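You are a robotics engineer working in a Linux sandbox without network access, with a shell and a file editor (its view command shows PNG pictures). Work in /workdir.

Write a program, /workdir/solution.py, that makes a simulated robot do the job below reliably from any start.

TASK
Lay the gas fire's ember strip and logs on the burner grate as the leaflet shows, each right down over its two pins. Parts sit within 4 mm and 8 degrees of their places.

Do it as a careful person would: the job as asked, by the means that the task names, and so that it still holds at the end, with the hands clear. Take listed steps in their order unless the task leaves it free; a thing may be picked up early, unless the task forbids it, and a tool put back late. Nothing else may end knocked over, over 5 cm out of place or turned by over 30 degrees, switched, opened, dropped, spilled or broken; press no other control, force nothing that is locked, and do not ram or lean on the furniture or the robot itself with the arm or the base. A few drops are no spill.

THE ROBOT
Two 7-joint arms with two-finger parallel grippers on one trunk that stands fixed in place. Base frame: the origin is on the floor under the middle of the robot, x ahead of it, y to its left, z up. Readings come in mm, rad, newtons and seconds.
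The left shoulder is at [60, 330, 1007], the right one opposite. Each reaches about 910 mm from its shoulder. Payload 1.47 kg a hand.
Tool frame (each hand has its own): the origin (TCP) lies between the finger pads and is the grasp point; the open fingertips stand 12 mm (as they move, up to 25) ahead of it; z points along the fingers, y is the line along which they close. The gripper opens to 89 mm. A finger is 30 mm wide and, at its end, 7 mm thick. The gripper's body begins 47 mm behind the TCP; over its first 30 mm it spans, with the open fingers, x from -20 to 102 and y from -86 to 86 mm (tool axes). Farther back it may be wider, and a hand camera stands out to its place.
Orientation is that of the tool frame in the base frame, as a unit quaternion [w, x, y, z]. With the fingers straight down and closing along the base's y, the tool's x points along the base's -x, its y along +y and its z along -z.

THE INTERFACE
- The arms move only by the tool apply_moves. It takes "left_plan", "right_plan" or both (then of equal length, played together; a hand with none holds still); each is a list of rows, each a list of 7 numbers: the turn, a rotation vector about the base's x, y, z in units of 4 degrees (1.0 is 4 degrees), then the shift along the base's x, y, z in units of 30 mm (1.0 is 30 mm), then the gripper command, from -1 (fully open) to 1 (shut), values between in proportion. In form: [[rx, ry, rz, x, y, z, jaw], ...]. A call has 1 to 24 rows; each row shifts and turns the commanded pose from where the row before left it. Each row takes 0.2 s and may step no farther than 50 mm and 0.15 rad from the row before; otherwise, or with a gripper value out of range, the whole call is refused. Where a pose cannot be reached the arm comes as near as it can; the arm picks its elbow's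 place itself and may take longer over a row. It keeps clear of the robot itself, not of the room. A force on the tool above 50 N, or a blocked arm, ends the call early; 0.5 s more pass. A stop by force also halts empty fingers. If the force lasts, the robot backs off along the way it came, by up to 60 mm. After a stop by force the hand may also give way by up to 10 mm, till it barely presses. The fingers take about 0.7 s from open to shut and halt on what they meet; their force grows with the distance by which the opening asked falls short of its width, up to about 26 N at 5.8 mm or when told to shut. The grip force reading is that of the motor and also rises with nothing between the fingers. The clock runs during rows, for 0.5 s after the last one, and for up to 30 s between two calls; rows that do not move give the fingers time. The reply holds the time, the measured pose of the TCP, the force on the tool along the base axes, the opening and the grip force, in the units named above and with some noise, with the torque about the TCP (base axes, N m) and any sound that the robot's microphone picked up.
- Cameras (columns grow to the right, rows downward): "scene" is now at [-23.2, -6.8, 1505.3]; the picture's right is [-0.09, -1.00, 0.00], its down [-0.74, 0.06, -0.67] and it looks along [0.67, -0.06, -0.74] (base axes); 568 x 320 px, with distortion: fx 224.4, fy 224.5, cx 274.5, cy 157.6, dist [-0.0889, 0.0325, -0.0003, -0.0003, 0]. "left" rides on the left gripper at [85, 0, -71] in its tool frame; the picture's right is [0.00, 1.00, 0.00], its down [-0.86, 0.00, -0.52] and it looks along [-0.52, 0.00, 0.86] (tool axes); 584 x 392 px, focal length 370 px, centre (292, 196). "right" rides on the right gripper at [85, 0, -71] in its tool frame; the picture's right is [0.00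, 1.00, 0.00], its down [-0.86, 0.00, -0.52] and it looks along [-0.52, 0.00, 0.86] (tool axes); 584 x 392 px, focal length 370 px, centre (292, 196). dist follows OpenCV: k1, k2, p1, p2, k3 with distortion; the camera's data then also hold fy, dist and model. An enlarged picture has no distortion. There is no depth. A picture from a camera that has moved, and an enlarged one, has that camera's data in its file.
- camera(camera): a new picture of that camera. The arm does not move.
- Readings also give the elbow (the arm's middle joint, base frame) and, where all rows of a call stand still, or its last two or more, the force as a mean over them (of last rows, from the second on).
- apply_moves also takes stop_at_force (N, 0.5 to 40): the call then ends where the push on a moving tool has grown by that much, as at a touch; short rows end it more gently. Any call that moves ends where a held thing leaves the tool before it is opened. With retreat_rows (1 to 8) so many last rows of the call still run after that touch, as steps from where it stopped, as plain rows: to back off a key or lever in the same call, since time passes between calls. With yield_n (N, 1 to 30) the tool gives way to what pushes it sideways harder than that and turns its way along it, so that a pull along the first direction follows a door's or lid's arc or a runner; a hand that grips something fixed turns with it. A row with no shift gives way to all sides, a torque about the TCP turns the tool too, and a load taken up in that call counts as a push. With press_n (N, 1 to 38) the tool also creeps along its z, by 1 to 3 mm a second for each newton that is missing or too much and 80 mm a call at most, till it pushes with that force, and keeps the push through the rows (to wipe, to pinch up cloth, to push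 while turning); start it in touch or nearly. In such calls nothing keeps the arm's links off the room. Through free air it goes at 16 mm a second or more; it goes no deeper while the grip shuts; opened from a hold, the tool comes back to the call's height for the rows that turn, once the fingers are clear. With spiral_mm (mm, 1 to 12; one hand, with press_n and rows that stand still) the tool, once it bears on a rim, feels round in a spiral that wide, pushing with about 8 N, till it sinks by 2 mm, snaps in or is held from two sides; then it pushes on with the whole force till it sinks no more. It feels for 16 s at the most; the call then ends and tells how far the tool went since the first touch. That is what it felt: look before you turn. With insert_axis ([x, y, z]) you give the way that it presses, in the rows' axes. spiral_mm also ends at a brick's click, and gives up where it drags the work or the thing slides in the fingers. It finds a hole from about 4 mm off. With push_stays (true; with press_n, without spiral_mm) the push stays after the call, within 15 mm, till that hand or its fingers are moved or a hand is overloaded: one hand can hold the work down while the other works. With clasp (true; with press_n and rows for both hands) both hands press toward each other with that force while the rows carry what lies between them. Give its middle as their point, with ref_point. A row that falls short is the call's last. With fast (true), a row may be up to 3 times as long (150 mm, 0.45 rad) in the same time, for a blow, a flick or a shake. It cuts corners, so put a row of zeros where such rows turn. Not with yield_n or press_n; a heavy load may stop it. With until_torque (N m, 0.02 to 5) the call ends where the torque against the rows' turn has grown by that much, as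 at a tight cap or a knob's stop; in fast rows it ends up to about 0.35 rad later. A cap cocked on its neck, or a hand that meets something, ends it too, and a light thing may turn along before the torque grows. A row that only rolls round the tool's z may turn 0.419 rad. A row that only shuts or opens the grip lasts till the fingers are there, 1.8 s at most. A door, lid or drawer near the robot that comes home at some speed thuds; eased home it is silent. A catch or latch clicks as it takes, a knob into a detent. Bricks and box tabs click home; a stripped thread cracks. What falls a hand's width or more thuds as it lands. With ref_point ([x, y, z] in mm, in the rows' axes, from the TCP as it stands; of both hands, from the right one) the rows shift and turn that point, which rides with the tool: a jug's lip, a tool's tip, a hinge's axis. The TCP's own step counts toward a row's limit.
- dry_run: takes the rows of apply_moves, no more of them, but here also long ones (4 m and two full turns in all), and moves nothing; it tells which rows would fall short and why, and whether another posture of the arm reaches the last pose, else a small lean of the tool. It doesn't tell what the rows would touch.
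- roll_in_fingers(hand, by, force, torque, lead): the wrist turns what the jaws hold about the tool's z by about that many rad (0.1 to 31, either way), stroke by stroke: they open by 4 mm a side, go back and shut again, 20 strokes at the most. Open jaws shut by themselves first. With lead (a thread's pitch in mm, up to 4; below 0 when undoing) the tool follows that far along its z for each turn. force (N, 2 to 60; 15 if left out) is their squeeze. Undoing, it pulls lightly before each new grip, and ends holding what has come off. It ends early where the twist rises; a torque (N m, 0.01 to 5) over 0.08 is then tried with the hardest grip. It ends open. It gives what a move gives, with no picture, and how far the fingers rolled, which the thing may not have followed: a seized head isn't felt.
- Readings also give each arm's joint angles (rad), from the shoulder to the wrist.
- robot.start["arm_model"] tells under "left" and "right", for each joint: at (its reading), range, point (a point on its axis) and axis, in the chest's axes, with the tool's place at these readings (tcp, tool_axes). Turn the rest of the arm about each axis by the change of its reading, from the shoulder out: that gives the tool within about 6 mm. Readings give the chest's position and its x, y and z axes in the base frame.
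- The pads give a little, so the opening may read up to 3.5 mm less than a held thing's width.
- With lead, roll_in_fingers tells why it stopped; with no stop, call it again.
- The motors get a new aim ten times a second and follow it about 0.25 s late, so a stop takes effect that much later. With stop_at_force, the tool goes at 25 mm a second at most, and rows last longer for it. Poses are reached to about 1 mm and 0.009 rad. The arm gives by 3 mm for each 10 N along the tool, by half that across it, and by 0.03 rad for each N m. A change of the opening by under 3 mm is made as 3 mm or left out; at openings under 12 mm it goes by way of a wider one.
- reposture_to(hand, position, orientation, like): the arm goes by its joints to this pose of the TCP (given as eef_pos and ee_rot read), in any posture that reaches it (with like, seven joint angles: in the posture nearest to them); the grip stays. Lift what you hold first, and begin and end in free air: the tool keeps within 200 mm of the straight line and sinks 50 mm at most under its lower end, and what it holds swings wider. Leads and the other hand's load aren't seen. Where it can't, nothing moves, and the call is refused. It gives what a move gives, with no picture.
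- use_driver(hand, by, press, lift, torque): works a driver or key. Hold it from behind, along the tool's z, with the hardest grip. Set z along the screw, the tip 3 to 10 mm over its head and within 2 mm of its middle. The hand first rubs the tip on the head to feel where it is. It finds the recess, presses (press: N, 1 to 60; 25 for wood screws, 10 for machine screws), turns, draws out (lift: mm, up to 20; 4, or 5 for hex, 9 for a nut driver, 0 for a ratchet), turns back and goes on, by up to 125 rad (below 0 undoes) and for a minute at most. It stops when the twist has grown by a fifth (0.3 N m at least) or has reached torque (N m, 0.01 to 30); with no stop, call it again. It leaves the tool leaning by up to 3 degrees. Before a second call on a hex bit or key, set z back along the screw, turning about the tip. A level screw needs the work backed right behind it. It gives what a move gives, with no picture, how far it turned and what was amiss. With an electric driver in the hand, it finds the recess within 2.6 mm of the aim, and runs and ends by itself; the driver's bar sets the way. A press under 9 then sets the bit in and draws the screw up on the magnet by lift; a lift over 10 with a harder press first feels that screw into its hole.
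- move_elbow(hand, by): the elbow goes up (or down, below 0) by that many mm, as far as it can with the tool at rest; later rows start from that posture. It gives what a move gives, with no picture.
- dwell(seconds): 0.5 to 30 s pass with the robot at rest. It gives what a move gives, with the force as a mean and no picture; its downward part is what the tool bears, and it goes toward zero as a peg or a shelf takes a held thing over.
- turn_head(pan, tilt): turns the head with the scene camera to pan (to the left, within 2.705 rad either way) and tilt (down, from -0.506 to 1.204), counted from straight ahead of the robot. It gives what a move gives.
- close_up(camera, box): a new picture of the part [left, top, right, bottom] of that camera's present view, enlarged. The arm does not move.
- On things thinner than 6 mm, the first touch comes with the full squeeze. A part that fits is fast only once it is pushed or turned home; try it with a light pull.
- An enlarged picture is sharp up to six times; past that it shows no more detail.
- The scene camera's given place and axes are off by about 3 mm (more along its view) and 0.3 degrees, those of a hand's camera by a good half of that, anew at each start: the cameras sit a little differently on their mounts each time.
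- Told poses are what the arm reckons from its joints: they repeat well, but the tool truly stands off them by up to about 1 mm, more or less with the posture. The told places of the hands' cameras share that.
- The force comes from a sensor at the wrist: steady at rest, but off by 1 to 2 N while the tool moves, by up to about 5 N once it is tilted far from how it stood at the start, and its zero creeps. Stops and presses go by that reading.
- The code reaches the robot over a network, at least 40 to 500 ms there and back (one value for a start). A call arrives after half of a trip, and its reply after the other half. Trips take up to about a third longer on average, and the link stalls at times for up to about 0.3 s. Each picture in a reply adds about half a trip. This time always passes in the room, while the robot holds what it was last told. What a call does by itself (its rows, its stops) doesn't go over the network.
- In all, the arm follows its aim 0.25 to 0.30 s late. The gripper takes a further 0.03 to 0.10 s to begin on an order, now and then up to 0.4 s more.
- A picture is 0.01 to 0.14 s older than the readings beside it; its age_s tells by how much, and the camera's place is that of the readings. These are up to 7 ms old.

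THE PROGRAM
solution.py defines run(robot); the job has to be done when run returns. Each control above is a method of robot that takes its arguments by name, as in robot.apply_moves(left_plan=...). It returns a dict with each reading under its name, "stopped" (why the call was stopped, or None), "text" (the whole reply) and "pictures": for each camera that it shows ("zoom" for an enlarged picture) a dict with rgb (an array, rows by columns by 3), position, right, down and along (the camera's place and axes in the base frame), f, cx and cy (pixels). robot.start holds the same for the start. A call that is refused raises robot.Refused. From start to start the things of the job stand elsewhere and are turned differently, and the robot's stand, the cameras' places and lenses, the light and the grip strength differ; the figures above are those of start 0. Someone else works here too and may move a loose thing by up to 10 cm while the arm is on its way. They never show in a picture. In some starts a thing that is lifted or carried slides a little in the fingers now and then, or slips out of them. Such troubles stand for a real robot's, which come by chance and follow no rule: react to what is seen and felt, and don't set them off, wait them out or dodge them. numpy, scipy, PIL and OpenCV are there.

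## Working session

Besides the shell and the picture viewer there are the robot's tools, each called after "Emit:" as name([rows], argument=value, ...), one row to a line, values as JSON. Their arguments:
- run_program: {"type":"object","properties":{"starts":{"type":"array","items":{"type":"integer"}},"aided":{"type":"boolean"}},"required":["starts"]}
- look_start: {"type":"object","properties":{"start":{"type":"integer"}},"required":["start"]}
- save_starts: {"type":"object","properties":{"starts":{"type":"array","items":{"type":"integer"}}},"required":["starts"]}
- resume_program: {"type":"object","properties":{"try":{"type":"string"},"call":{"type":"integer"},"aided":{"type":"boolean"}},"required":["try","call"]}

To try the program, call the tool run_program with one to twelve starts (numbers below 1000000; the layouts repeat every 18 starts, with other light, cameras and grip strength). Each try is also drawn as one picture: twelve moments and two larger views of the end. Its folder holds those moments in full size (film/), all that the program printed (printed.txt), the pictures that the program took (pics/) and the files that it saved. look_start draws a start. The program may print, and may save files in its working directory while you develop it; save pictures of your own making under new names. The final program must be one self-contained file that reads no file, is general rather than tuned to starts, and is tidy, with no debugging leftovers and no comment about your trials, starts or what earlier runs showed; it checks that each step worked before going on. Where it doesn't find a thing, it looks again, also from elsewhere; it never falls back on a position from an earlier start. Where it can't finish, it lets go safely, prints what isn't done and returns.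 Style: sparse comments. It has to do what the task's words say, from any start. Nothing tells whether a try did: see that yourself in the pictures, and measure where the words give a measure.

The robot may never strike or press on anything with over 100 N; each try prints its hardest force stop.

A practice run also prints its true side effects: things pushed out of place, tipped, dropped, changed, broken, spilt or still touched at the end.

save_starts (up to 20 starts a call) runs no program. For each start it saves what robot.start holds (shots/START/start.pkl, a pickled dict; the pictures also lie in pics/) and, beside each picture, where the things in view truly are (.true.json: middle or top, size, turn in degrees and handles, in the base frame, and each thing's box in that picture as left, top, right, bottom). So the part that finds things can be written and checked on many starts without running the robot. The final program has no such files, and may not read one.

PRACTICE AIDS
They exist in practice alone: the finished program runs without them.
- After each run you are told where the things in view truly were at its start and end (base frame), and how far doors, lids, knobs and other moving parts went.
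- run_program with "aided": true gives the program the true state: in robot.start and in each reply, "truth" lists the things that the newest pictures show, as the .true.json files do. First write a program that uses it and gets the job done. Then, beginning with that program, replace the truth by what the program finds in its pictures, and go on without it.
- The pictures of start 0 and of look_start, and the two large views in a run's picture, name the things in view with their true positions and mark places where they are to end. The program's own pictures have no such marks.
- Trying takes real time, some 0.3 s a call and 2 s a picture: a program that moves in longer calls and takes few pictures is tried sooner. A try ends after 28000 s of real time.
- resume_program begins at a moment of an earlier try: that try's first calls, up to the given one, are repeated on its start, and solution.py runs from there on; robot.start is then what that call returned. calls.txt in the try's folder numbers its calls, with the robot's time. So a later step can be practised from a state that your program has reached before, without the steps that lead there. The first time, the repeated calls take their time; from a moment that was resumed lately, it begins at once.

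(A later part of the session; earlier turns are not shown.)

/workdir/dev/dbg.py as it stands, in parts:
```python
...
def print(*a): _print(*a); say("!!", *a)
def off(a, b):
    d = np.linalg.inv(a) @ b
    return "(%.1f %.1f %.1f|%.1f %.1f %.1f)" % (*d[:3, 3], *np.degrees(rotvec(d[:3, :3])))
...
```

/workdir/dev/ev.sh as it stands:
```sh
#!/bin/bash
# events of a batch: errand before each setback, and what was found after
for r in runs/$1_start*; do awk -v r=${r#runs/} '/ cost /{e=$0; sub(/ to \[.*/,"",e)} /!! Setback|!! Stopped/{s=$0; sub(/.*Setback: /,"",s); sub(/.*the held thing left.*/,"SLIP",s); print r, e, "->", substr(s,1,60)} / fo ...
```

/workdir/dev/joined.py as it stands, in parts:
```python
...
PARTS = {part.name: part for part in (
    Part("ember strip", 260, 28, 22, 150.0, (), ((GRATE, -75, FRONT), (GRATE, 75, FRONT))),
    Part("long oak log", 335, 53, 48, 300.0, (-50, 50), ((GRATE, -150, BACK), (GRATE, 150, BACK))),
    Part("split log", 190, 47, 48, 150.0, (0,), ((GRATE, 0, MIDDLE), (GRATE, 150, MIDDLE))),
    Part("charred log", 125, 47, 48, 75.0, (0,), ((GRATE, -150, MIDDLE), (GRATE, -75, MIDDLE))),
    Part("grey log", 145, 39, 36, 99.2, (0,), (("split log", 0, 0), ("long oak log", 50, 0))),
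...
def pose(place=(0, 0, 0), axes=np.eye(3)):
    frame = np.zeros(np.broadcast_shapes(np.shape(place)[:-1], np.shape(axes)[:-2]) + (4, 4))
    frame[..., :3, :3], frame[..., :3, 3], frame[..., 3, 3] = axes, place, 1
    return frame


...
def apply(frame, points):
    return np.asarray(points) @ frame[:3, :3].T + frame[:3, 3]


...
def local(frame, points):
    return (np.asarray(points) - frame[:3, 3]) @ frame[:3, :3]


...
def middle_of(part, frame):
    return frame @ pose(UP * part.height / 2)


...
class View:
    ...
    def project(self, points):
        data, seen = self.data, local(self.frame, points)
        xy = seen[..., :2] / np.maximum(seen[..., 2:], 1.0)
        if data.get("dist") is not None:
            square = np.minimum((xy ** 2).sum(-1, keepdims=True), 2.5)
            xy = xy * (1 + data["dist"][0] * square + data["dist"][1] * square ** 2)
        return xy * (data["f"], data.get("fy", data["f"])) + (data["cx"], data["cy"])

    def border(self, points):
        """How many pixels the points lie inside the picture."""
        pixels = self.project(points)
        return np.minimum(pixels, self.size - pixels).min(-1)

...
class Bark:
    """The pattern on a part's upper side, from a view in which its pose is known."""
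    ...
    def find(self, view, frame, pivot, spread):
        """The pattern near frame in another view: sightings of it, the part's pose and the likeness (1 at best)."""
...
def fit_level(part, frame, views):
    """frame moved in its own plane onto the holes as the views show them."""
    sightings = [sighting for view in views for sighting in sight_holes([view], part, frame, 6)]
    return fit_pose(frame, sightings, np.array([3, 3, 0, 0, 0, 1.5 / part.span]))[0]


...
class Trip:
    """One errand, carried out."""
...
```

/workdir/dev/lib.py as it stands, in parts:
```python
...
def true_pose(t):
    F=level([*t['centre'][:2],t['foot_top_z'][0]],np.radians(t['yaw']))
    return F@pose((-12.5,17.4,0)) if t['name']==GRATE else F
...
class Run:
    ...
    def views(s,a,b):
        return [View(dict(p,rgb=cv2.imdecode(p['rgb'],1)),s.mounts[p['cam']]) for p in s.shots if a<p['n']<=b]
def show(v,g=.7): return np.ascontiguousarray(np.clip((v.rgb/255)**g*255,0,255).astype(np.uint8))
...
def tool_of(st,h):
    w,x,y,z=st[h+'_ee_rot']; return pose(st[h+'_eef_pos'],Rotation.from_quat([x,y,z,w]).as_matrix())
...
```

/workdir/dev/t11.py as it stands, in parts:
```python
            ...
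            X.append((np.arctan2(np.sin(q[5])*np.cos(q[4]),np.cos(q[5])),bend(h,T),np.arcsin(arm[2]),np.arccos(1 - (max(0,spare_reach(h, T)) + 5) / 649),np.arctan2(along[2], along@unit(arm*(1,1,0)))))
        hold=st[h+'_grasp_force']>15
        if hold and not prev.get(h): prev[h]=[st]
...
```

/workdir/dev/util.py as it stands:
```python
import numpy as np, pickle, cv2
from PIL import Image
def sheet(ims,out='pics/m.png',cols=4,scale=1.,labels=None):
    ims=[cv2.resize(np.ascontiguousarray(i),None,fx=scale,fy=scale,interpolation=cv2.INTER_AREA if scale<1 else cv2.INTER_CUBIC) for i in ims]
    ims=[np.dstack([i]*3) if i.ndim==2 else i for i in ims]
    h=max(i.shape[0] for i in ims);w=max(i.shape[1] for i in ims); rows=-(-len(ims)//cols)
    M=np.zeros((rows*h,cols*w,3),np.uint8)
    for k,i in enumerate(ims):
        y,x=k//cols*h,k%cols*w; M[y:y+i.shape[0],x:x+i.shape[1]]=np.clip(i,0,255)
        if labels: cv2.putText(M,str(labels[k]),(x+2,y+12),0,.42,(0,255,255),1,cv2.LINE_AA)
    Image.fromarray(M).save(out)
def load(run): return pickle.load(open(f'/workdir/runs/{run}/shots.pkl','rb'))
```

Emit:
run_program(starts=[66,67,68,69,70,71,72,73], aided=true)

```text
start 66: the program ran to its end; ended at 539 s after 388 calls; force stops 0; side effects: none; picture: runs/023_start66/film.png
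truly, at the start (base frame, mm): burner grate middle [708.0, -103.0, 778.0], turned -84.0 degrees; ember strip middle [668.0, 255.0, 751.0], turned 6.0 degrees; long oak log middle [710.0, 145.0, 773.0], turned 0.0 degrees; charred log middle [633.0, -613.0, 773.0], turned -18.0 degrees; split log middle [735.0, -348.0, 773.0], turned 1.0 degrees; birch log middle [618.0, -453.0, 767.0], turned 174.0 degrees; grey log middle [648.0, 421.0, 767.0], turned 125.0 degrees; thin branch middle [854.0, -489.0, 753.0], turned 176.0 degrees
truly, at the end (base frame, mm): burner grate middle [708.0, -103.0, 778.0], turned -84.0 degrees; ember strip middle [641.0, -97.0, 801.0], turned 96.0 degrees; long oak log middle [788.0, -83.0, 823.0], turned 96.0 degrees; charred log middle [680.0, 19.0, 823.0], turned 95.0 degrees; split log middle [699.0, -167.0, 823.0], turned -85.0 degrees; birch log middle [731.0, -6.0, 865.0], turned 153.0 degrees; grey log middle [745.0, -150.0, 865.0], turned -160.0 degrees; thin branch middle [738.0, -78.0, 887.0], turned -85.0 degrees
Setback: dropped.
Setback: dropped.
All seven parts are down over their pins.
laid 7 calls 388 real 620

start 67: the program ran to its end; ended at 313 s after 208 calls; force stops 0; side effects: none; picture: runs/023_start67/film.png
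truly, at the start (base frame, mm): burner grate middle [737.0, -179.0, 778.0], turned -175.0 degrees; ember strip middle [694.0, 134.0, 751.0], turned 10.0 degrees; long oak log middle [726.0, 44.0, 773.0], turned -2.0 degrees; charred log middle [690.0, -659.0, 773.0], turned 175.0 degrees; split log middle [655.0, -456.0, 773.0], turned 175.0 degrees; birch log middle [632.0, -545.0, 767.0], turned 6.0 degrees; grey log middle [600.0, 215.0, 767.0], turned 6.0 degrees; thin branch middle [838.0, -560.0, 753.0], turned 102.0 degrees
truly, at the end (base frame, mm): burner grate middle [737.0, -179.0, 778.0], turned -175.0 degrees; ember strip middle [722.0, 7.0, 754.0], turned -2.0 degrees; long oak log middle [726.0, 45.0, 773.0], turned -2.0 degrees; charred log middle [690.0, -659.0, 773.0], turned 175.0 degrees; split log middle [655.0, -456.0, 773.0], turned 175.0 degrees; birch log middle [632.0, -545.0, 767.0], turned 6.0 degrees; grey log middle [600.0, 215.0, 767.0], turned 6.0 degrees; thin branch middle [838.0, -560.0, 753.0], turned 102.0 degrees
Setback: dropped.
Stopped: the ember strip is not to be found. Not laid: ember strip, long oak log, split log, charred log, grey log, birch log, thin branch
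laid 0 calls 208 real 302

start 68: the program ran to its end; ended at 508 s after 349 calls; force stops 1, the hardest at 50 N; side effects: none; picture: runs/023_start68/film.png
truly, at the start (base frame, mm): burner grate middle [742.0, -118.0, 778.0], turned -6.0 degrees; ember strip middle [715.0, 241.0, 751.0], turned 4.0 degrees; long oak log middle [752.0, 129.0, 773.0], turned 12.0 degrees; charred log middle [593.0, -599.0, 773.0], turned -47.0 degrees; split log middle [626.0, -330.0, 773.0], turned -14.0 degrees; birch log middle [610.0, -425.0, 767.0], turned -5.0 degrees; grey log middle [750.0, 385.0, 767.0], turned 85.0 degrees; thin branch middle [903.0, -485.0, 753.0], turned -174.0 degrees
truly, at the end (base frame, mm): 
Setback: dropped.
Stopped: the ember strip could not be laid. Not laid: ember strip, long oak log, split log, charred log, grey log, birch log, thin branch
laid 0 calls 349 real 543

start 69: the program ran to its end; ended at 269 s after 196 calls; force stops 0; side effects: none; picture: runs/023_start69/film.png
truly, at the start (base frame, mm): burner grate middle [652.0, -153.0, 778.0], turned -92.0 degrees; ember strip middle [704.0, 186.0, 751.0], turned 0.0 degrees; long oak log middle [710.0, 99.0, 773.0], turned -1.0 degrees; charred log middle [645.0, -679.0, 773.0], turned -125.0 degrees; split log middle [720.0, -420.0, 773.0], turned 1.0 degrees; birch log middle [623.0, -549.0, 767.0], turned 1.0 degrees; grey log middle [694.0, 297.0, 767.0], turned 57.0 degrees; thin branch middle [815.0, -260.0, 753.0], turned 92.0 degrees
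truly, at the end (base frame, mm): burner grate middle [652.0, -153.0, 778.0], turned -92.0 degrees; ember strip middle [588.0, -138.0, 801.0], turned -91.0 degrees; long oak log middle [732.0, -142.0, 823.0], turned 88.0 degrees; charred log middle [799.0, -339.0, 772.0], turned -91.0 degrees; split log middle [634.0, -215.0, 823.0], turned -92.0 degrees; birch log middle [623.0, -549.0, 767.0], turned 1.0 degrees; grey log middle [694.0, 297.0, 767.0], turned 57.0 degrees; thin branch middle [828.0, -256.0, 754.0], turned 97.0 degrees
Setback: dropped.
Stopped: no hand can get at the charred log. Not laid: charred log, grey log, birch log, thin branch
laid 3 calls 196 real 322

start 70: the program ran to its end; ended at 714 s after 489 calls; force stops 0; side effects: none; picture: runs/023_start70/film.png
truly, at the start (base frame, mm): burner grate middle [700.0, -109.0, 778.0], turned -89.0 degrees; ember strip middle [733.0, 240.0, 751.0], turned 2.0 degrees; long oak log middle [750.0, 147.0, 773.0], turned -6.0 degrees; charred log middle [753.0, -577.0, 773.0], turned 86.0 degrees; split log middle [641.0, -358.0, 773.0], turned 176.0 degrees; birch log middle [716.0, -455.0, 767.0], turned 0.0 degrees; grey log middle [713.0, 334.0, 767.0], turned -33.0 degrees; thin branch middle [878.0, -368.0, 753.0], turned 180.0 degrees; drip pan middle [575.0, 924.0, 745.0], turned -90.0 degrees; drip pan middle [663.0, 924.0, 745.0], turned -90.0 degrees; drip pan middle [575.0, 1012.0, 745.0], turned -90.0 degrees
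truly, at the end (base frame, mm): burner grate middle [700.0, -109.0, 778.0], turned -89.0 degrees; ember strip middle [634.0, -99.0, 801.0], turned -89.0 degrees; long oak log middle [780.0, -95.0, 823.0], turned -89.0 degrees; charred log middle [682.0, 15.0, 823.0], turned 91.0 degrees; split log middle [685.0, -172.0, 823.0], turned -89.0 degrees; birch log middle [730.0, -15.0, 865.0], turned -32.0 degrees; grey log middle [733.0, -157.0, 865.0], turned 16.0 degrees; thin branch middle [732.0, -87.0, 887.0], turned -89.0 degrees
Setback: the charred log is no longer where it was.
Setback: dropped.
Setback: dropped.
All seven parts are down over their pins.
laid 7 calls 489 real 791

start 71: the program ran to its end; ended at 837 s after 505 calls; force stops 0; side effects: none; picture: runs/023_start71/film.png
truly, at the start (base frame, mm): burner grate middle [711.0, -165.0, 778.0], turned -94.0 degrees; ember strip middle [688.0, 211.0, 751.0], turned 176.0 degrees; long oak log middle [723.0, 87.0, 773.0], turned -2.0 degrees; charred log middle [567.0, -598.0, 773.0], turned 93.0 degrees; split log middle [663.0, -417.0, 773.0], turned 4.0 degrees; birch log middle [671.0, -564.0, 767.0], turned -88.0 degrees; grey log middle [712.0, 324.0, 767.0], turned -56.0 degrees; thin branch middle [837.0, -584.0, 753.0], turned 55.0 degrees
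truly, at the end (base frame, mm): burner grate middle [711.0, -165.0, 778.0], turned -94.0 degrees; ember strip middle [646.0, -150.0, 801.0], turned 86.0 degrees; long oak log middle [793.0, -159.0, 823.0], turned 86.0 degrees; charred log middle [704.0, -41.0, 823.0], turned -94.0 degrees; split log middle [691.0, -227.0, 823.0], turned 86.0 degrees; birch log middle [751.0, -75.0, 865.0], turned 143.0 degrees; grey log middle [741.0, -218.0, 865.0], turned 10.0 degrees; thin branch middle [746.0, -147.0, 887.0], turned 86.0 degrees
Setback: the left hand didn't arrive: out of reach.
Setback: the long oak log is no longer where it was.
Setback: dropped.
Setback: dropped.
All seven parts are down over their pins.
laid 7 calls 505 real 894

start 72: the program ran to its end; ended at 763 s after 476 calls; force stops 0; side effects: none; picture: runs/023_start72/film.png
truly, at the start (base frame, mm): burner grate middle [725.0, -122.0, 778.0], turned -85.0 degrees; ember strip middle [648.0, 235.0, 751.0], turned 5.0 degrees; long oak log middle [743.0, 144.0, 773.0], turned 7.0 degrees; charred log middle [628.0, -609.0, 773.0], turned 127.0 degrees; split log middle [629.0, -382.0, 773.0], turned -1.0 degrees; birch log middle [628.0, -465.0, 767.0], turned 7.0 degrees; grey log middle [623.0, 367.0, 767.0], turned 162.0 degrees; thin branch middle [807.0, -533.0, 753.0], turned -61.0 degrees
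truly, at the end (base frame, mm): burner grate middle [725.0, -122.0, 778.0], turned -85.0 degrees; ember strip middle [659.0, -116.0, 801.0], turned 95.0 degrees; long oak log middle [805.0, -101.0, 823.0], turned 95.0 degrees; charred log middle [698.0, 1.0, 823.0], turned 95.0 degrees; split log middle [716.0, -186.0, 823.0], turned 95.0 degrees; birch log middle [748.0, -25.0, 865.0], turned -28.0 degrees; grey log middle [763.0, -168.0, 865.0], turned -159.0 degrees; thin branch middle [756.0, -96.0, 887.0], turned -85.0 degrees
Setback: dropped.
Setback: dropped.
Setback: the fingers met something over the birch log.
All seven parts are down over their pins.
laid 7 calls 476 real 802

start 73: the program ran to its end; ended at 913 s after 617 calls; force stops 0; side effects: none; picture: runs/023_start73/film.png
truly, at the start (base frame, mm): burner grate middle [648.0, -125.0, 778.0], turned -89.0 degrees; ember strip middle [746.0, 244.0, 751.0], turned -7.0 degrees; long oak log middle [749.0, 133.0, 773.0], turned 1.0 degrees; charred log middle [627.0, -605.0, 773.0], turned 102.0 degrees; split log middle [640.0, -372.0, 773.0], turned 6.0 degrees; birch log middle [677.0, -472.0, 767.0], turned -1.0 degrees; grey log middle [575.0, 368.0, 767.0], turned -56.0 degrees; thin branch middle [916.0, -491.0, 753.0], turned 152.0 degrees
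truly, at the end (base frame, mm): burner grate middle [648.0, -125.0, 778.0], turned -89.0 degrees; ember strip middle [583.0, -114.0, 801.0], turned -88.0 degrees; long oak log middle [729.0, -111.0, 823.0], turned 91.0 degrees; charred log middle [630.0, 0.0, 823.0], turned -88.0 degrees; split log middle [634.0, -188.0, 823.0], turned -89.0 degrees; birch log middle [678.0, -31.0, 865.0], turned -32.0 degrees; grey log middle [682.0, -175.0, 865.0], turned 16.0 degrees; thin branch middle [680.0, -102.0, 887.0], turned 91.0 degrees
Setback: dropped.
Setback: dropped.
All seven parts are down over their pins.
laid 7 calls 617 real 994
```

```bash
cd /workdir; dev/ev.sh 023 | cut -c1-135
```

```text
023_start66 charred log right cost 3.3 f+1 o+0 p+10 r+0 d7 -> dropped.
      found charred log [645.1 -73.7 835.8] roll -1 pitch 0 true(-1.2 -1.3 -0.3 yaw 0.3 tilt 0)
023_start66 grey log right cost 2.1 f+1 o-12 p+10 r+0 d10 -> dropped.
      found grey log [629.9 223.9 758. ] roll 0 pitch 0 true(1.0 -0.5 -0.5 yaw -0.0 tilt 0)
023_start67 ember strip right cost 3.8 f+1 o-38 p+10 r+0 d7 -> dropped.
      NOT FOUND ember strip {'name': 'ember strip', 'centre': [722.0, 7.0, 754.0], 'size': [260.0, 28.0, 22.0], 'yaw': -2.0, 'til
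      NOT FOUND ember strip {'name': 'ember strip', 'centre': [722.0, 7.0, 754.0], 'size': [260.0, 28.0, 22.0], 'yaw': -2.0, 'til
023_start67 ember strip right cost 3.8 f+1 o-38 p+10 r+0 d7 -> !! Stopped: the ember strip is not to be found. Not laid: em
023_start68 ember strip left cost 4.7 f+1 o-75 p+20 r+0 d3 -> dropped.
      found ember strip [709.9  65.7 750.7] roll -179 pitch -0 true(0.2 -0.3 -0.3 yaw -0.2 tilt 180)
      found ember strip [640.4 199.7 750.2] roll 180 pitch 0 true(-0.2 -0.5 -0.8 yaw 0.1 tilt 180)
    ember strip stroke left
      found ember strip [611.8 250.4 750.4] roll 179 pitch 0 true(0.4 -0.4 -0.6 yaw 0.4 tilt 180)
      found ember strip [640.  200.1 750.4] roll -180 pitch 0 true(-0.1 0.1 -0.6 yaw 0.1 tilt 180)
      found ember strip [639.8 199.9 750.3] roll -180 pitch -0 true(0.2 -0.0 -0.7 yaw 0.2 tilt 180)
      found ember strip [639.9 199.  750.4] roll 180 pitch 0 true(0.1 0.0 -0.6 yaw -0.4 tilt 180)
    ember strip stroke left
      found ember strip [629.3 218.2 750.4] roll 180 pitch -0 true(-0.4 -0.0 -0.6 yaw -0.4 tilt 180)
      found ember strip [639.6 200.4 750.3] roll 180 pitch 0 true(0.6 -0.3 -0.7 yaw 0.5 tilt 180)
    ember strip stroke left
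      found ember strip [614.7 243.9 750.3] roll 179 pitch 0 true(-0.3 -2.7 -1.7 yaw -0.1 tilt 168)
023_start68 ember strip left cost 22.3 f+1 o+12 p-0 r-180 d8 -> !! Stopped: the ember strip could not be laid. Not laid: emb
023_start69 charred log right cost 3.4 f+1 o-0 p-10 r-0 d7 -> dropped.
      found charred log [ 792.9 -338.3  764.3] roll -39 pitch 0 true(0.7 -0.2 0.3 yaw -0.5 tilt 47)
023_start69 charred log right cost 3.4 f+1 o-0 p-10 r-0 d7 -> !! Stopped: no hand can get at the charred log. Not laid: ch
023_start70 charred log right cost 4.9 f-1 o+12 p+0 r-6 d17 -> the charred log is no longer where it was.
      found charred log [ 717.  -566.6  764. ] roll -92 pitch -0 true(1.9 -0.3 0.4 yaw 0.4 tilt 90)
    charred log stroke right
      found charred log [ 678.4 -573.1  764. ] roll 0 pitch 0 true(0.8 -0.5 -0.5 yaw 0.4 tilt 0)
023_start70 charred log right cost 3.4 f+1 o-0 p-10 r-0 d7 -> dropped.
      found charred log [ 608.7 -122.1  828.5] roll 39 pitch 1 true(0.8 0.2 -0.0 yaw -0.1 tilt 41)
023_start70 thin branch right cost 4.6 f+1 o-25 p+20 r+0 d5 -> dropped.
      found thin branch [ 769.8 -182.9  868.9] roll 35 pitch 34 true(-0.6 -0.3 0.9 yaw -0.3 tilt 45)
023_start71 ember strip left cost 4.2 f+1 o-12 p+20 r+0 d5 -> the left hand didn't arrive: out of reach.
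      found ember strip [687.6 209.7 751. ] roll 0 pitch 0 true(-0.7 1.3 0.0 yaw 0.3 tilt 0)
023_start71 long oak log right cost 5.8 f+1 o+12 p+30 r-6 d7 -> the long oak log is no longer where it was.
      found long oak log [649.5  72.  764. ] roll 0 pitch 0 true(-0.5 1.0 -0.5 yaw -0.3 tilt 0)
023_start71 long oak log right cost 7.4 f+1 o-12 p+40 r-6 d1 -> dropped.
      found long oak log [ 756.3 -101.6  825.7] roll 3 pitch 5 true(0.7 -0.4 -0.2 yaw -0.4 tilt 5)
023_start71 birch log right cost 3.0 f+1 o+0 p+20 r+0 d10 -> dropped.
      found birch log [ 731.6 -369.5  793.1] roll -49 pitch 22 true(-2.5 0.2 -4.7 yaw -1.9 tilt 48)
023_start72 ember strip left cost 3.5 f+1 o+25 p-10 r-0 d7 -> dropped.
      found ember strip [664.5 -70.2 804.4] roll 84 pitch 0 true(0.2 -0.4 0.4 yaw 0.3 tilt 90)
      found ember strip [640.4 250.2 751. ] roll 101 pitch 0 true(0.6 3.0 -0.3 yaw 0.2 tilt 90)
    ember strip stroke left
      found ember strip [640.9 271.1 751. ] roll 0 pitch 0 true(0.1 -0.1 0.0 yaw 0.2 tilt 0)
023_start72 grey log right cost 2.1 f+1 o-12 p+10 r+0 d10 -> dropped.
      found grey log [ 731.7 -106.9  856. ] roll 0 pitch 0 true(0.2 -0.2 -0.5 yaw -0.3 tilt 0)
023_start72 birch log right cost 3.0 f+1 o-12 p+20 r+0 d8 -> the fingers met something over the birch log.
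      found birch log [ 633.4 -410.9  758. ] roll 0 pitch 0 true(0.5 -0.2 -0.5 yaw 0.3 tilt 0)
023_start73 split log right cost 3.1 f+1 o-0 p-10 r-0 d7 -> dropped.
      found split log [ 631.8 -358.1  764. ] roll 92 pitch 0 true(1.2 0.3 -0.1 yaw 0.8 tilt 90)
      found split log [ 601.3 -348.9  763.9] roll 89 pitch -0 true(-0.4 -0.1 0.6 yaw 0.3 tilt 90)
      found split log [ 601.5 -350.8  764. ] roll 89 pitch -0 true(-0.6 -0.2 -0.3 yaw -0.5 tilt 90)
      found split log [ 599.7 -350.   764. ] roll 82 pitch -0 true(0.3 -1.2 -0.6 yaw -0.1 tilt 90)
    split log stroke right
      found split log [ 599.9 -320.7  764. ] roll 0 pitch 0 true(0.2 1.7 0.5 yaw -0.2 tilt 8)
023_start73 birch log right cost 2.3 f+1 o+0 p-0 r-0 d13 -> dropped.
      found birch log [676.9 -85.4 854.8] roll -71 pitch 3 true(0.9 -0.2 -0.3 yaw 0.3 tilt 73)
      found birch log [642.  151.6 758.2] roll -85 pitch -0 true(0.0 -1.0 -0.9 yaw 0.9 tilt 90)
    birch log stroke left
      found birch log [641.8 118.8 758. ] roll 0 pitch 0 true(0.2 0.2 -0.5 yaw 0.5 tilt 0)
```

```bash
cd /workdir; grep -vE "grate 0|outline|sightings" runs/023_start68/log.txt | sed -n '6,32p' | cut -c1-210; grep -B7 -A1 "out of reach" runs/023_start71/log.txt | cut -c1-200; grep -E "outline|NOT" runs/023_start67/log.txt | cut -c1-200
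```

```text
   #64 shut 28.0 t93 err [0.4 0.5 0.3] [ 0.1 -0.1  0.2] F [-0.7, 0.4, 1.2] o 27.6 q4,7 [2.096, 0.527]  
     like 0.91 (-0.1 0.0 0.1|-0.8 0.0 -0.0) -1:(0.2 0.4) | true(-0.0 0.3 -0.1 yaw -0.3 tilt 0)
!! DROP ember strip [718.7  20.  831. ]
!! Setback: dropped.
   #67 setback t98 err [-0.4  0.1  0.9] [-0.1 -0.   0.2] F [-0.1, 0.4, -0.1] o 40.0 q4,7 [1.726, 0.745]  
     like 0.11 lost
   #73 set down t108 err [0.3 0.6 1.5] [-0.1 -0.1  0.1] F [0.1, 0.2, 0.1] o 40.0 q4,7 [2.094, 0.545]  
  found ember strip [709.9  65.7 750.7] roll -179 pitch -0 true(0.2 -0.3 -0.3 yaw -0.2 tilt 180)
ember strip left cost 24.9 f+1 o+75 p+20 r+180 d3 to [640. 200. 762.] 30
   #99 lookout t145 err [-0.1  0.1  0.4] [ 0.1  0.1 -0. ] F [0.1, 0.4, 0.1] o 33.6 q4,7 [1.229, 0.642]  
   #101 down t150 err [ 1.2  0.1 -0. ] [ 0.  -0.1 -0.1] F [0.2, 0.4, 0.2] o 33.6 q4,7 [1.018, 0.627]  
   #102 shut 28.0 t151 err [ 1.2 -0.   0.1] [ 0.  -0.1 -0.1] F [-0.7, 0.6, 1.8] o 27.6 q4,7 [1.019, 0.627]  
   #103 carried t156 err [ 0.9 -0.4 -0.2] [ 0.1  0.1 -0.1] F [0.2, 0.5, -0.5] o 27.6 q4,7 [1.737, 0.918]  
   #105 set down t160 err [ 0.7 -0.6  1. ] [-0.2  0.2 -0.2] F [0.5, 0.4, 3.0] o 27.6 q4,7 [1.738, 0.927]  
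  found ember strip [640.4 199.7 750.2] roll 180 pitch 0 true(-0.2 -0.5 -0.8 yaw 0.1 tilt 180)
ember strip stroke left
   #133 touched -0.4 t197 err [0. 0. 0.] [0. 0. 0.] F [0.4, 0.4, 0.8] o 0.0 q4,7 [1.607, -0.799] stopped in row 19 (left hand): the force on the tool changed by as muc 
   #134 stroked t202 err [-0.4 -0.7  1.9] [-0.2 -0.  -0.2] F [0.8, -2.1, 5.0] o 0.0 q4,7 [1.861, -0.901]  
     tilts [168]
  found ember strip [611.8 250.4 750.4] roll 179 pitch 0 true(0.4 -0.4 -0.6 yaw 0.4 tilt 180)
ember strip left cost 22.8 f+1 o+12 p-0 r-180 d8 to [640. 200. 762.] 30
   #161 lookout t238 err [ 0.4 -0.1  0.8] [-0.2 -0.2  0.1] F [0.0, 0.1, 0.3] o 47.6 q4,7 [1.801, 0.688]  
   #163 down t243 err [-0.4  0.1  1.1] [-0.2 -0.2  0.1] F [0.0, 0.5, 0.2] o 47.6 q4,7 [1.852, 0.688]  
   #164 shut 28.0 t244 err [-0.3  0.2  1.2] [-0.2 -0.3  0.1] F [0.4, 1.1, 2.1] o 27.6 q4,7 [1.85, 0.688]  
   #165 carried t247 err [-0.3  0.   0.7] [ 0.2 -0.2  0. ] F [0.2, 0.3, -0.3] o 27.6 q4,7 [1.649, 0.749]  
   #167 set down t251 err [-0.4 -0.2  1.1] [ 0.1 -0.2 -0. ] F [-0.1, 0.2, 1.3] o 27.6 q4,7 [1.658, 0.744]  
  found ember strip [640.  200.1 750.4] roll -180 pitch 0 true(-0.1 0.1 -0.6 yaw 0.1 tilt 180)
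ember strip left cost 4.2 f+1 o-12 p+20 r+0 d5 to [ 646.8 -149.3  790. ] -94
   #59 lookout t107 err [ 0.4 -0.1  0.1] [ 0.  -0.1 -0.1] F [-0.2, 0.3, 0.2] o 47.9 q4,7 [2.066, 0.232]  
   #63 down t114 err [0.1 0.3 0.3] [ 0.  -0.1  0.1] F [0.2, 0.3, 0.0] o 47.9 q4,7 [1.941, 0.244]  
   #64 shut 28.0 t115 err [0.  0.3 0.1] [ 0.  -0.1  0.1] F [-0.1, 0.1, 0.1] o 27.5 q4,7 [1.941, 0.246]  
     like 0.82 (0.2 -0.6 -0.1|0.2 -0.0 -0.1) | true(-0.4 0.8 0.1 yaw 0.2 tilt 0)
   #67 carried t126 err [ 0.1 -0.3  0.4] [-0.2 -0.2  0. ] F [0.2, 0.6, -0.6] o 27.5 q4,7 [0.857, -0.99]  
     like 0.44 (8.0 -0.5 8.0|-4.1 -31.4 0.2) | true(-6.1 1.0 -3.9 yaw -1.2 tilt 0)
!! Setback: the left hand didn't arrive: out of reach.
   #71 setback t130 err [0. 0. 0.] [0. 0. 0.] F [0.0, -0.1, -0.4] o 27.5 q4,7 [0.368, -0.96]  
     outline 0.41 holes -0.08
     outline 0.40 holes -0.10
     outline 0.35 holes -0.09
     outline 0.39 holes 0.14
  NOT FOUND ember strip {'name': 'ember strip', 'centre': [722.0, 7.0, 754.0], 'size': [260.0, 28.0, 22.0], 'yaw': -2.0, 'tilt': 113, 'foot_top_z': [737.0, 771.0]}
     outline 0.40 holes -0.02
     outline 0.37 holes -0.05
     outline 0.40 holes 0.02
  NOT FOUND ember strip {'name': 'ember strip', 'centre': [722.0, 7.0, 754.0], 'size': [260.0, 28.0, 22.0], 'yaw': -2.0, 'tilt': 113, 'foot_top_z': [737.0, 771.0]}
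```

```bash
cd /workdir
grep -E "hardest" runs/023_start68/log.txt | head -1 | cut -c1-250; grep -B2 -m1 hardest runs/023_start68/log.txt | head -2 | cut -c1-150; cat > dev/t12.py <<'E'
from lib import *
ims=[];lab=[]
for run,a,b,name in (('023_start68',136,158,'ember strip'),('023_start72',70,160,'ember strip'),('023_start67',70,100,'ember strip'),('023_start69',170,200,'charred log')):
    R=Run(run); k=0
    for v in R.views(a,b):
        if v.data['cam']=='scene': continue
        t=v.data['truth'][name]; c=np.array(t['centre']); d=np.array([np.cos(np.radians(t['yaw'])),np.sin(np.radians(t['yaw'])),0])
        if run[-2:] in('68','72'):
            e=min((c+130*d,c-130*d),key=lambda p:np.linalg.norm(p-v.eye)); u=v.project(e)
            if v.border(e)<10 or k>2: continue
            ims.append(cv2.resize(cv2.getRectSubPix(show(v),(110,74),tuple(map(float,u))),(390,262),interpolation=cv2.INTER_CUBIC))
        elif k<3: ims.append(cv2.resize(show(v),(390,262)))
        else: continue
        k+=1; lab.append('%s %d %s'%(run[-2:],v.data['n'],t.get('tilt')))
sheet(ims,cols=3,labels=lab)
E
python3 dev/t12.py
```

```text
   #262 stroked t392 err [0. 0. 0.] [0. 0. 0.] F [-0.2, 0.4, 1.3] o 0.0 q4,7 [1.696, -0.819] stopped in row 9 (left hand): the force on the tool passed its limit a ['stops so far: 1, the hardest at 50 N']
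ember strip stroke left
   #261 touched -0.3 t390 err [0. 0. 0.] [0. 0. 0.] F [0.0, -0.2, 1.3] o 0.0 q4,7 [1.609, -0.787] stopped in row 20 (left hand): the force on the tool
```

View /workdir/pics/m.png

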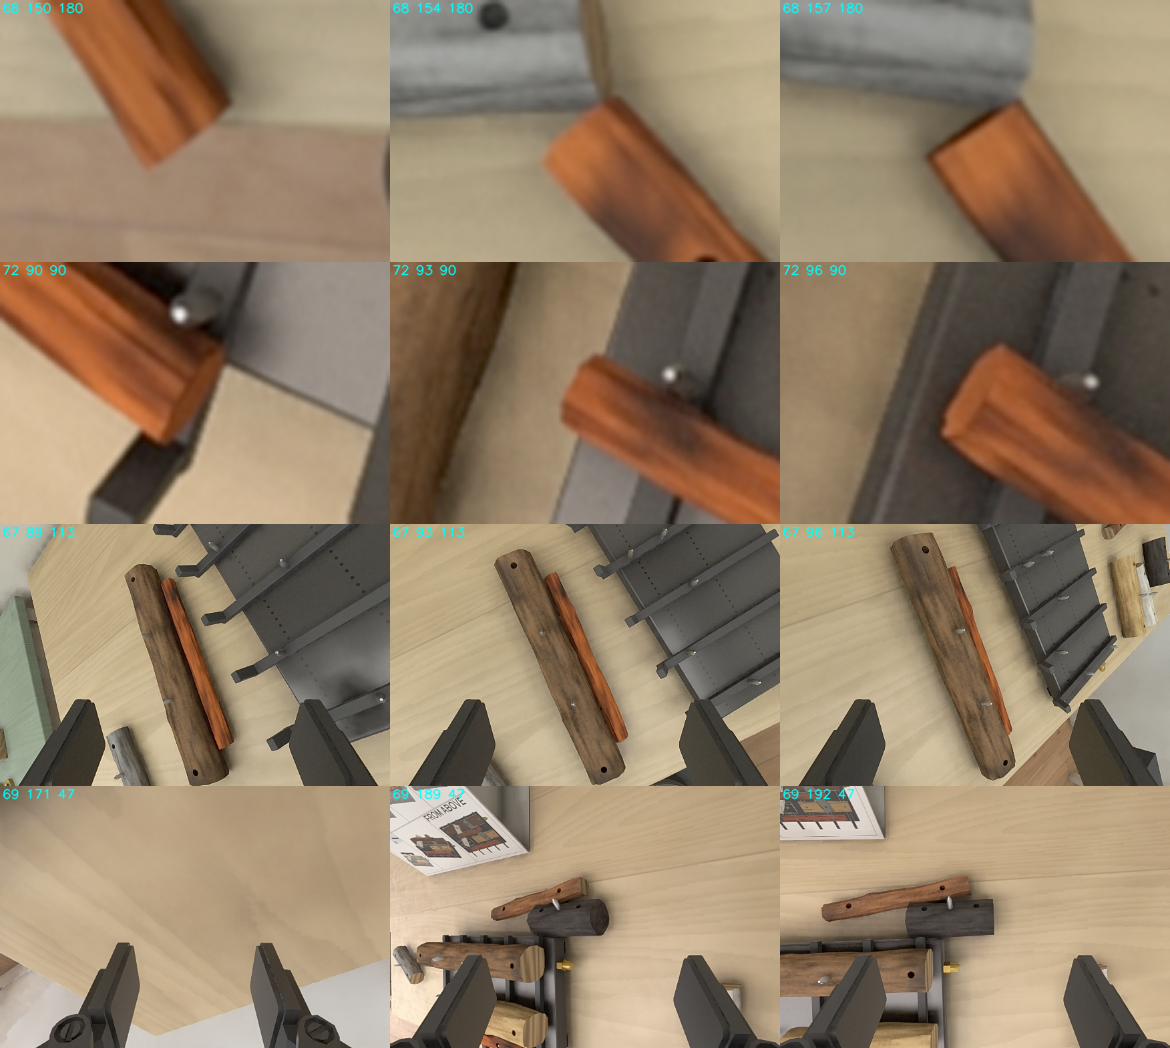

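```bash
cd /workdir; cat > dev/t13.py <<'E'
import re,glob,sys,numpy as np
rows=[]
for f in sorted(sum((glob.glob('runs/%s_*/log.txt'%b) for b in sys.argv[1:]),[])):
    tag=part=''
    for l in open(f):
        if ' cost ' in l: part=l.split(' to [')[0]
        m=re.match(r'   #(\d+) (\w+)',l)
        if m: tag=m.group(2); n=m.group(1)
        m=re.match(r'     like ([-\d.]+) \((.*?)\)(.*)\|(.*)true\((\S+) (\S+) (\S+) yaw (\S+) tilt (\S+)\)',l)
        if m: rows.append((f[5:-8],n,part,tag,float(m.group(1)),m.group(2),m.group(3).count(':'),m.group(4).count(':'),np.array([float(m.group(k)) for k in (5,6,7,8)]),m.group(9)))
        elif 'lost' in l: print('LOST',f[5:-8],n,part,tag,l.strip())
for sel,name in ((lambda r:r[3]=='shut','shut'),(lambda r:r[3]!='shut','later')):
    R=[r for r in rows if sel(r)]; L=np.array([r[4] for r in R]); E=np.array([np.hypot(*r[8][:2]) for r in R])
    print(name,len(R),'like pct',np.percentile(L,[1,5,25,50]).round(2),'err pct',np.percentile(E,[50,90,99]).round(1),'no holes',sum(r[6]+r[7]==0 for r in R))
for r in rows:
    if r[3]!='shut' and (r[4]<.5 and r[3]!='lowered' or np.linalg.norm(r[8][:3])>3.5 or r[6]+r[7]==0 and r[3]=='carried'): print(*r)
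E
python3 dev/t13.py 019 021 023 | cut -c1-170
```

```text
LOST 023_start66 167 charred log right cost 3.3 f+1 o+0 p+10 r+0 d7 setback like 0.13 lost
LOST 023_start66 264 grey log right cost 2.1 f+1 o-12 p+10 r+0 d10 setback like 0.17 lost
LOST 023_start67 67 ember strip right cost 3.8 f+1 o-38 p+10 r+0 d7 setback like 0.34 lost
LOST 023_start68 67 ember strip left cost 4.7 f+1 o-75 p+20 r+0 d3 setback like 0.11 lost
LOST 023_start69 167 charred log right cost 3.4 f+1 o-0 p-10 r-0 d7 setback like 0.11 lost
LOST 023_start70 221 charred log right cost 3.4 f+1 o-0 p-10 r-0 d7 setback like 0.18 lost
LOST 023_start70 402 thin branch right cost 4.6 f+1 o-25 p+20 r+0 d5 setback like 0.20 lost
LOST 023_start71 179 long oak log right cost 7.4 f+1 o-12 p+40 r-6 d1 setback like 0.14 lost
LOST 023_start71 366 birch log right cost 3.0 f+1 o+0 p+20 r+0 d10 setback like 0.26 lost
LOST 023_start72 68 ember strip left cost 3.5 f+1 o+25 p-10 r-0 d7 setback like 0.21 lost
LOST 023_start72 325 grey log right cost 2.1 f+1 o-12 p+10 r+0 d10 setback like 0.27 lost
LOST 023_start73 133 split log right cost 3.1 f+1 o-0 p-10 r-0 d7 setback like 0.23 lost
LOST 023_start73 438 birch log right cost 2.3 f+1 o+0 p-0 r-0 d13 setback like 0.13 lost
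shut 278 like pct [0.51 0.61 0.74 0.79] err pct [0.8 1.6 2.9] no holes 45
later 754 like pct [0.49 0.58 0.72 0.79] err pct [0.8 1.9 2.9] no holes 1
019_start47 321 thin branch right cost 11.2 f-1 o-0 p+0 r-31 d-0 carried 0.82 -1.0 1.4 0.4|-0.7 -0.1 0.0 1 1 [ 2.  -3.1  1.5  1.6] 5
021_start56 67 ember strip left cost 3.0 f+1 o+25 p+10 r+0 d7 carried 0.54 7.1 0.3 -12.9|-0.7 -12.0 -0.0 1 0 [-2.4 -0.3 13.9 -0.3] 0
021_start56 70 ember strip left cost 3.0 f+1 o+25 p+10 r+0 d7 hover 0.49 9.4 -0.4 -12.0|-2.1 -14.1 0.1 1 0 [-4.3  0.7 13.5 -0.4] 12
021_start56 73 ember strip left cost 3.0 f+1 o+25 p+10 r+0 d7 hover 0.49 6.1 -0.5 -12.3|-2.0 -11.1 0.1 1 0 [-1.4  0.5 12.6 -0.1] 14
021_start56 76 ember strip left cost 3.0 f+1 o+25 p+10 r+0 d7 hover 0.47 8.9 -0.2 -12.2|-1.1 -13.7 0.1 1 0 [-3.7  0.5 13.9  0.1] 12
021_start56 79 ember strip left cost 3.0 f+1 o+25 p+10 r+0 d7 lowered 0.52 7.3 -0.4 -13.1|-2.4 -12.3 0.1 1 0 [-2.3  0.1 14.   0. ] 11
021_start56 83 ember strip left cost 3.0 f+1 o+25 p+10 r+0 d7 lowered 0.5 9.7 -0.3 -13.2|-1.9 -15.5 0.0 1 0 [-4.3  0.8 14.6  0.2] 12
021_start56 87 ember strip left cost 3.0 f+1 o+25 p+10 r+0 d7 lowered 0.47 9.7 -0.6 -12.8|-2.2 -15.5 0.1 1 0 [-3.7  0.9 14.   0.4] 15
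021_start56 91 ember strip left cost 3.0 f+1 o+25 p+10 r+0 d7 lowered 0.48 9.5 -0.3 -13.5|-1.8 -15.2 0.0 1 0 [-3.6 -0.1 14.   0.5] 15
021_start56 179 charred log right cost 3.7 f+1 o-0 p-10 r-0 d7 hover 0.46 -0.1 0.1 -0.5|-0.5 -0.3 0.0 1 1 [ 0.4  0.2  0.6 -0.1] 0
023_start71 67 ember strip left cost 4.2 f+1 o-12 p+20 r+0 d5 carried 0.44 8.0 -0.5 8.0|-4.1 -31.4 0.2 0 0 [-6.1  1.  -3.9 -1.2] 0
023_start71 119 ember strip left cost 4.2 f+1 o-12 p+20 r+0 d5 hover 0.51 0.4 3.0 -2.8|-0.6 -0.3 0.1 0 2 [-0.5 -2.7  3.5  0.2] 0
```

```bash
cd /workdir; cat > dev/t14.py <<'E'
from lib import *
ims=[];lab=[]
for run,n0,n1,name in (('021_start56',65,68,'ember strip'),('023_start71',65,68,'ember strip'),('023_start71',108,120,'ember strip')):
    R=Run(run); part=PARTS[name]
    V=[v for v in R.views(n0-3,n1+1) if v.data['cam']!='scene' and v.data['state'][v.data['cam']+'_grasp_force']>15]; a,b=V[0],V[-1]; h=a.data['cam']
    F=fit_level(part,true_pose(a.data['truth'][name]),[a]); B=Bark(part,a,F)
    Ta,Tb=tool_of(a.data['state'],h),tool_of(b.data['state'],h); G=Tb@np.linalg.inv(Ta)@F
    pivot=middle_of(part,G)@pose((local(G,apply(Tb,(0,0,15)))[0],0,0))
    for wide in (.3,1,2.5,5):
        near,fr,like=B.find(b,G,pivot,Trip.ON_THE_WAY*(wide,1,wide,1,wide,1)); print(run,a.data['n'],b.data['n'],wide,'%.2f'%like,off(G,fr))
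    ims+=[show(a),show(b)]; lab+=[run,'']
sheet(ims[:4],cols=2,labels=lab)
E
python3 dev/t14.py
```

```text
021_start56 65 68 0.3 0.63 (0.7 2.2 -0.8|4.9 -0.7 0.2)
021_start56 65 68 1 0.63 (0.3 2.5 -0.3|5.6 -0.1 0.2)
021_start56 65 68 2.5 0.55 (8.1 2.3 -13.1|3.0 -13.4 -0.2)
021_start56 65 68 5 0.54 (8.1 2.1 -12.9|2.6 -13.4 -0.2)
023_start71 65 68 0.3 0.55 (-2.7 -5.3 1.2|-13.6 4.5 0.8)
023_start71 65 68 1 0.55 (-2.0 -6.5 3.8|-16.7 4.3 0.8)
023_start71 65 68 2.5 0.55 (-1.8 -4.7 2.0|-11.3 4.0 0.6)
023_start71 65 68 5 0.55 (-1.4 -4.1 1.4|-9.7 3.7 0.5)
023_start71 111 120 0.3 0.55 (-2.4 -6.0 2.4|-14.9 2.9 0.2)
023_start71 111 120 1 0.55 (-2.4 -6.0 2.7|-15.0 3.4 0.4)
023_start71 111 120 2.5 0.54 (-1.7 -5.9 2.4|-14.8 -0.2 -0.2)
023_start71 111 120 5 0.54 (-1.4 -5.6 2.2|-13.9 -0.9 -0.3)
```

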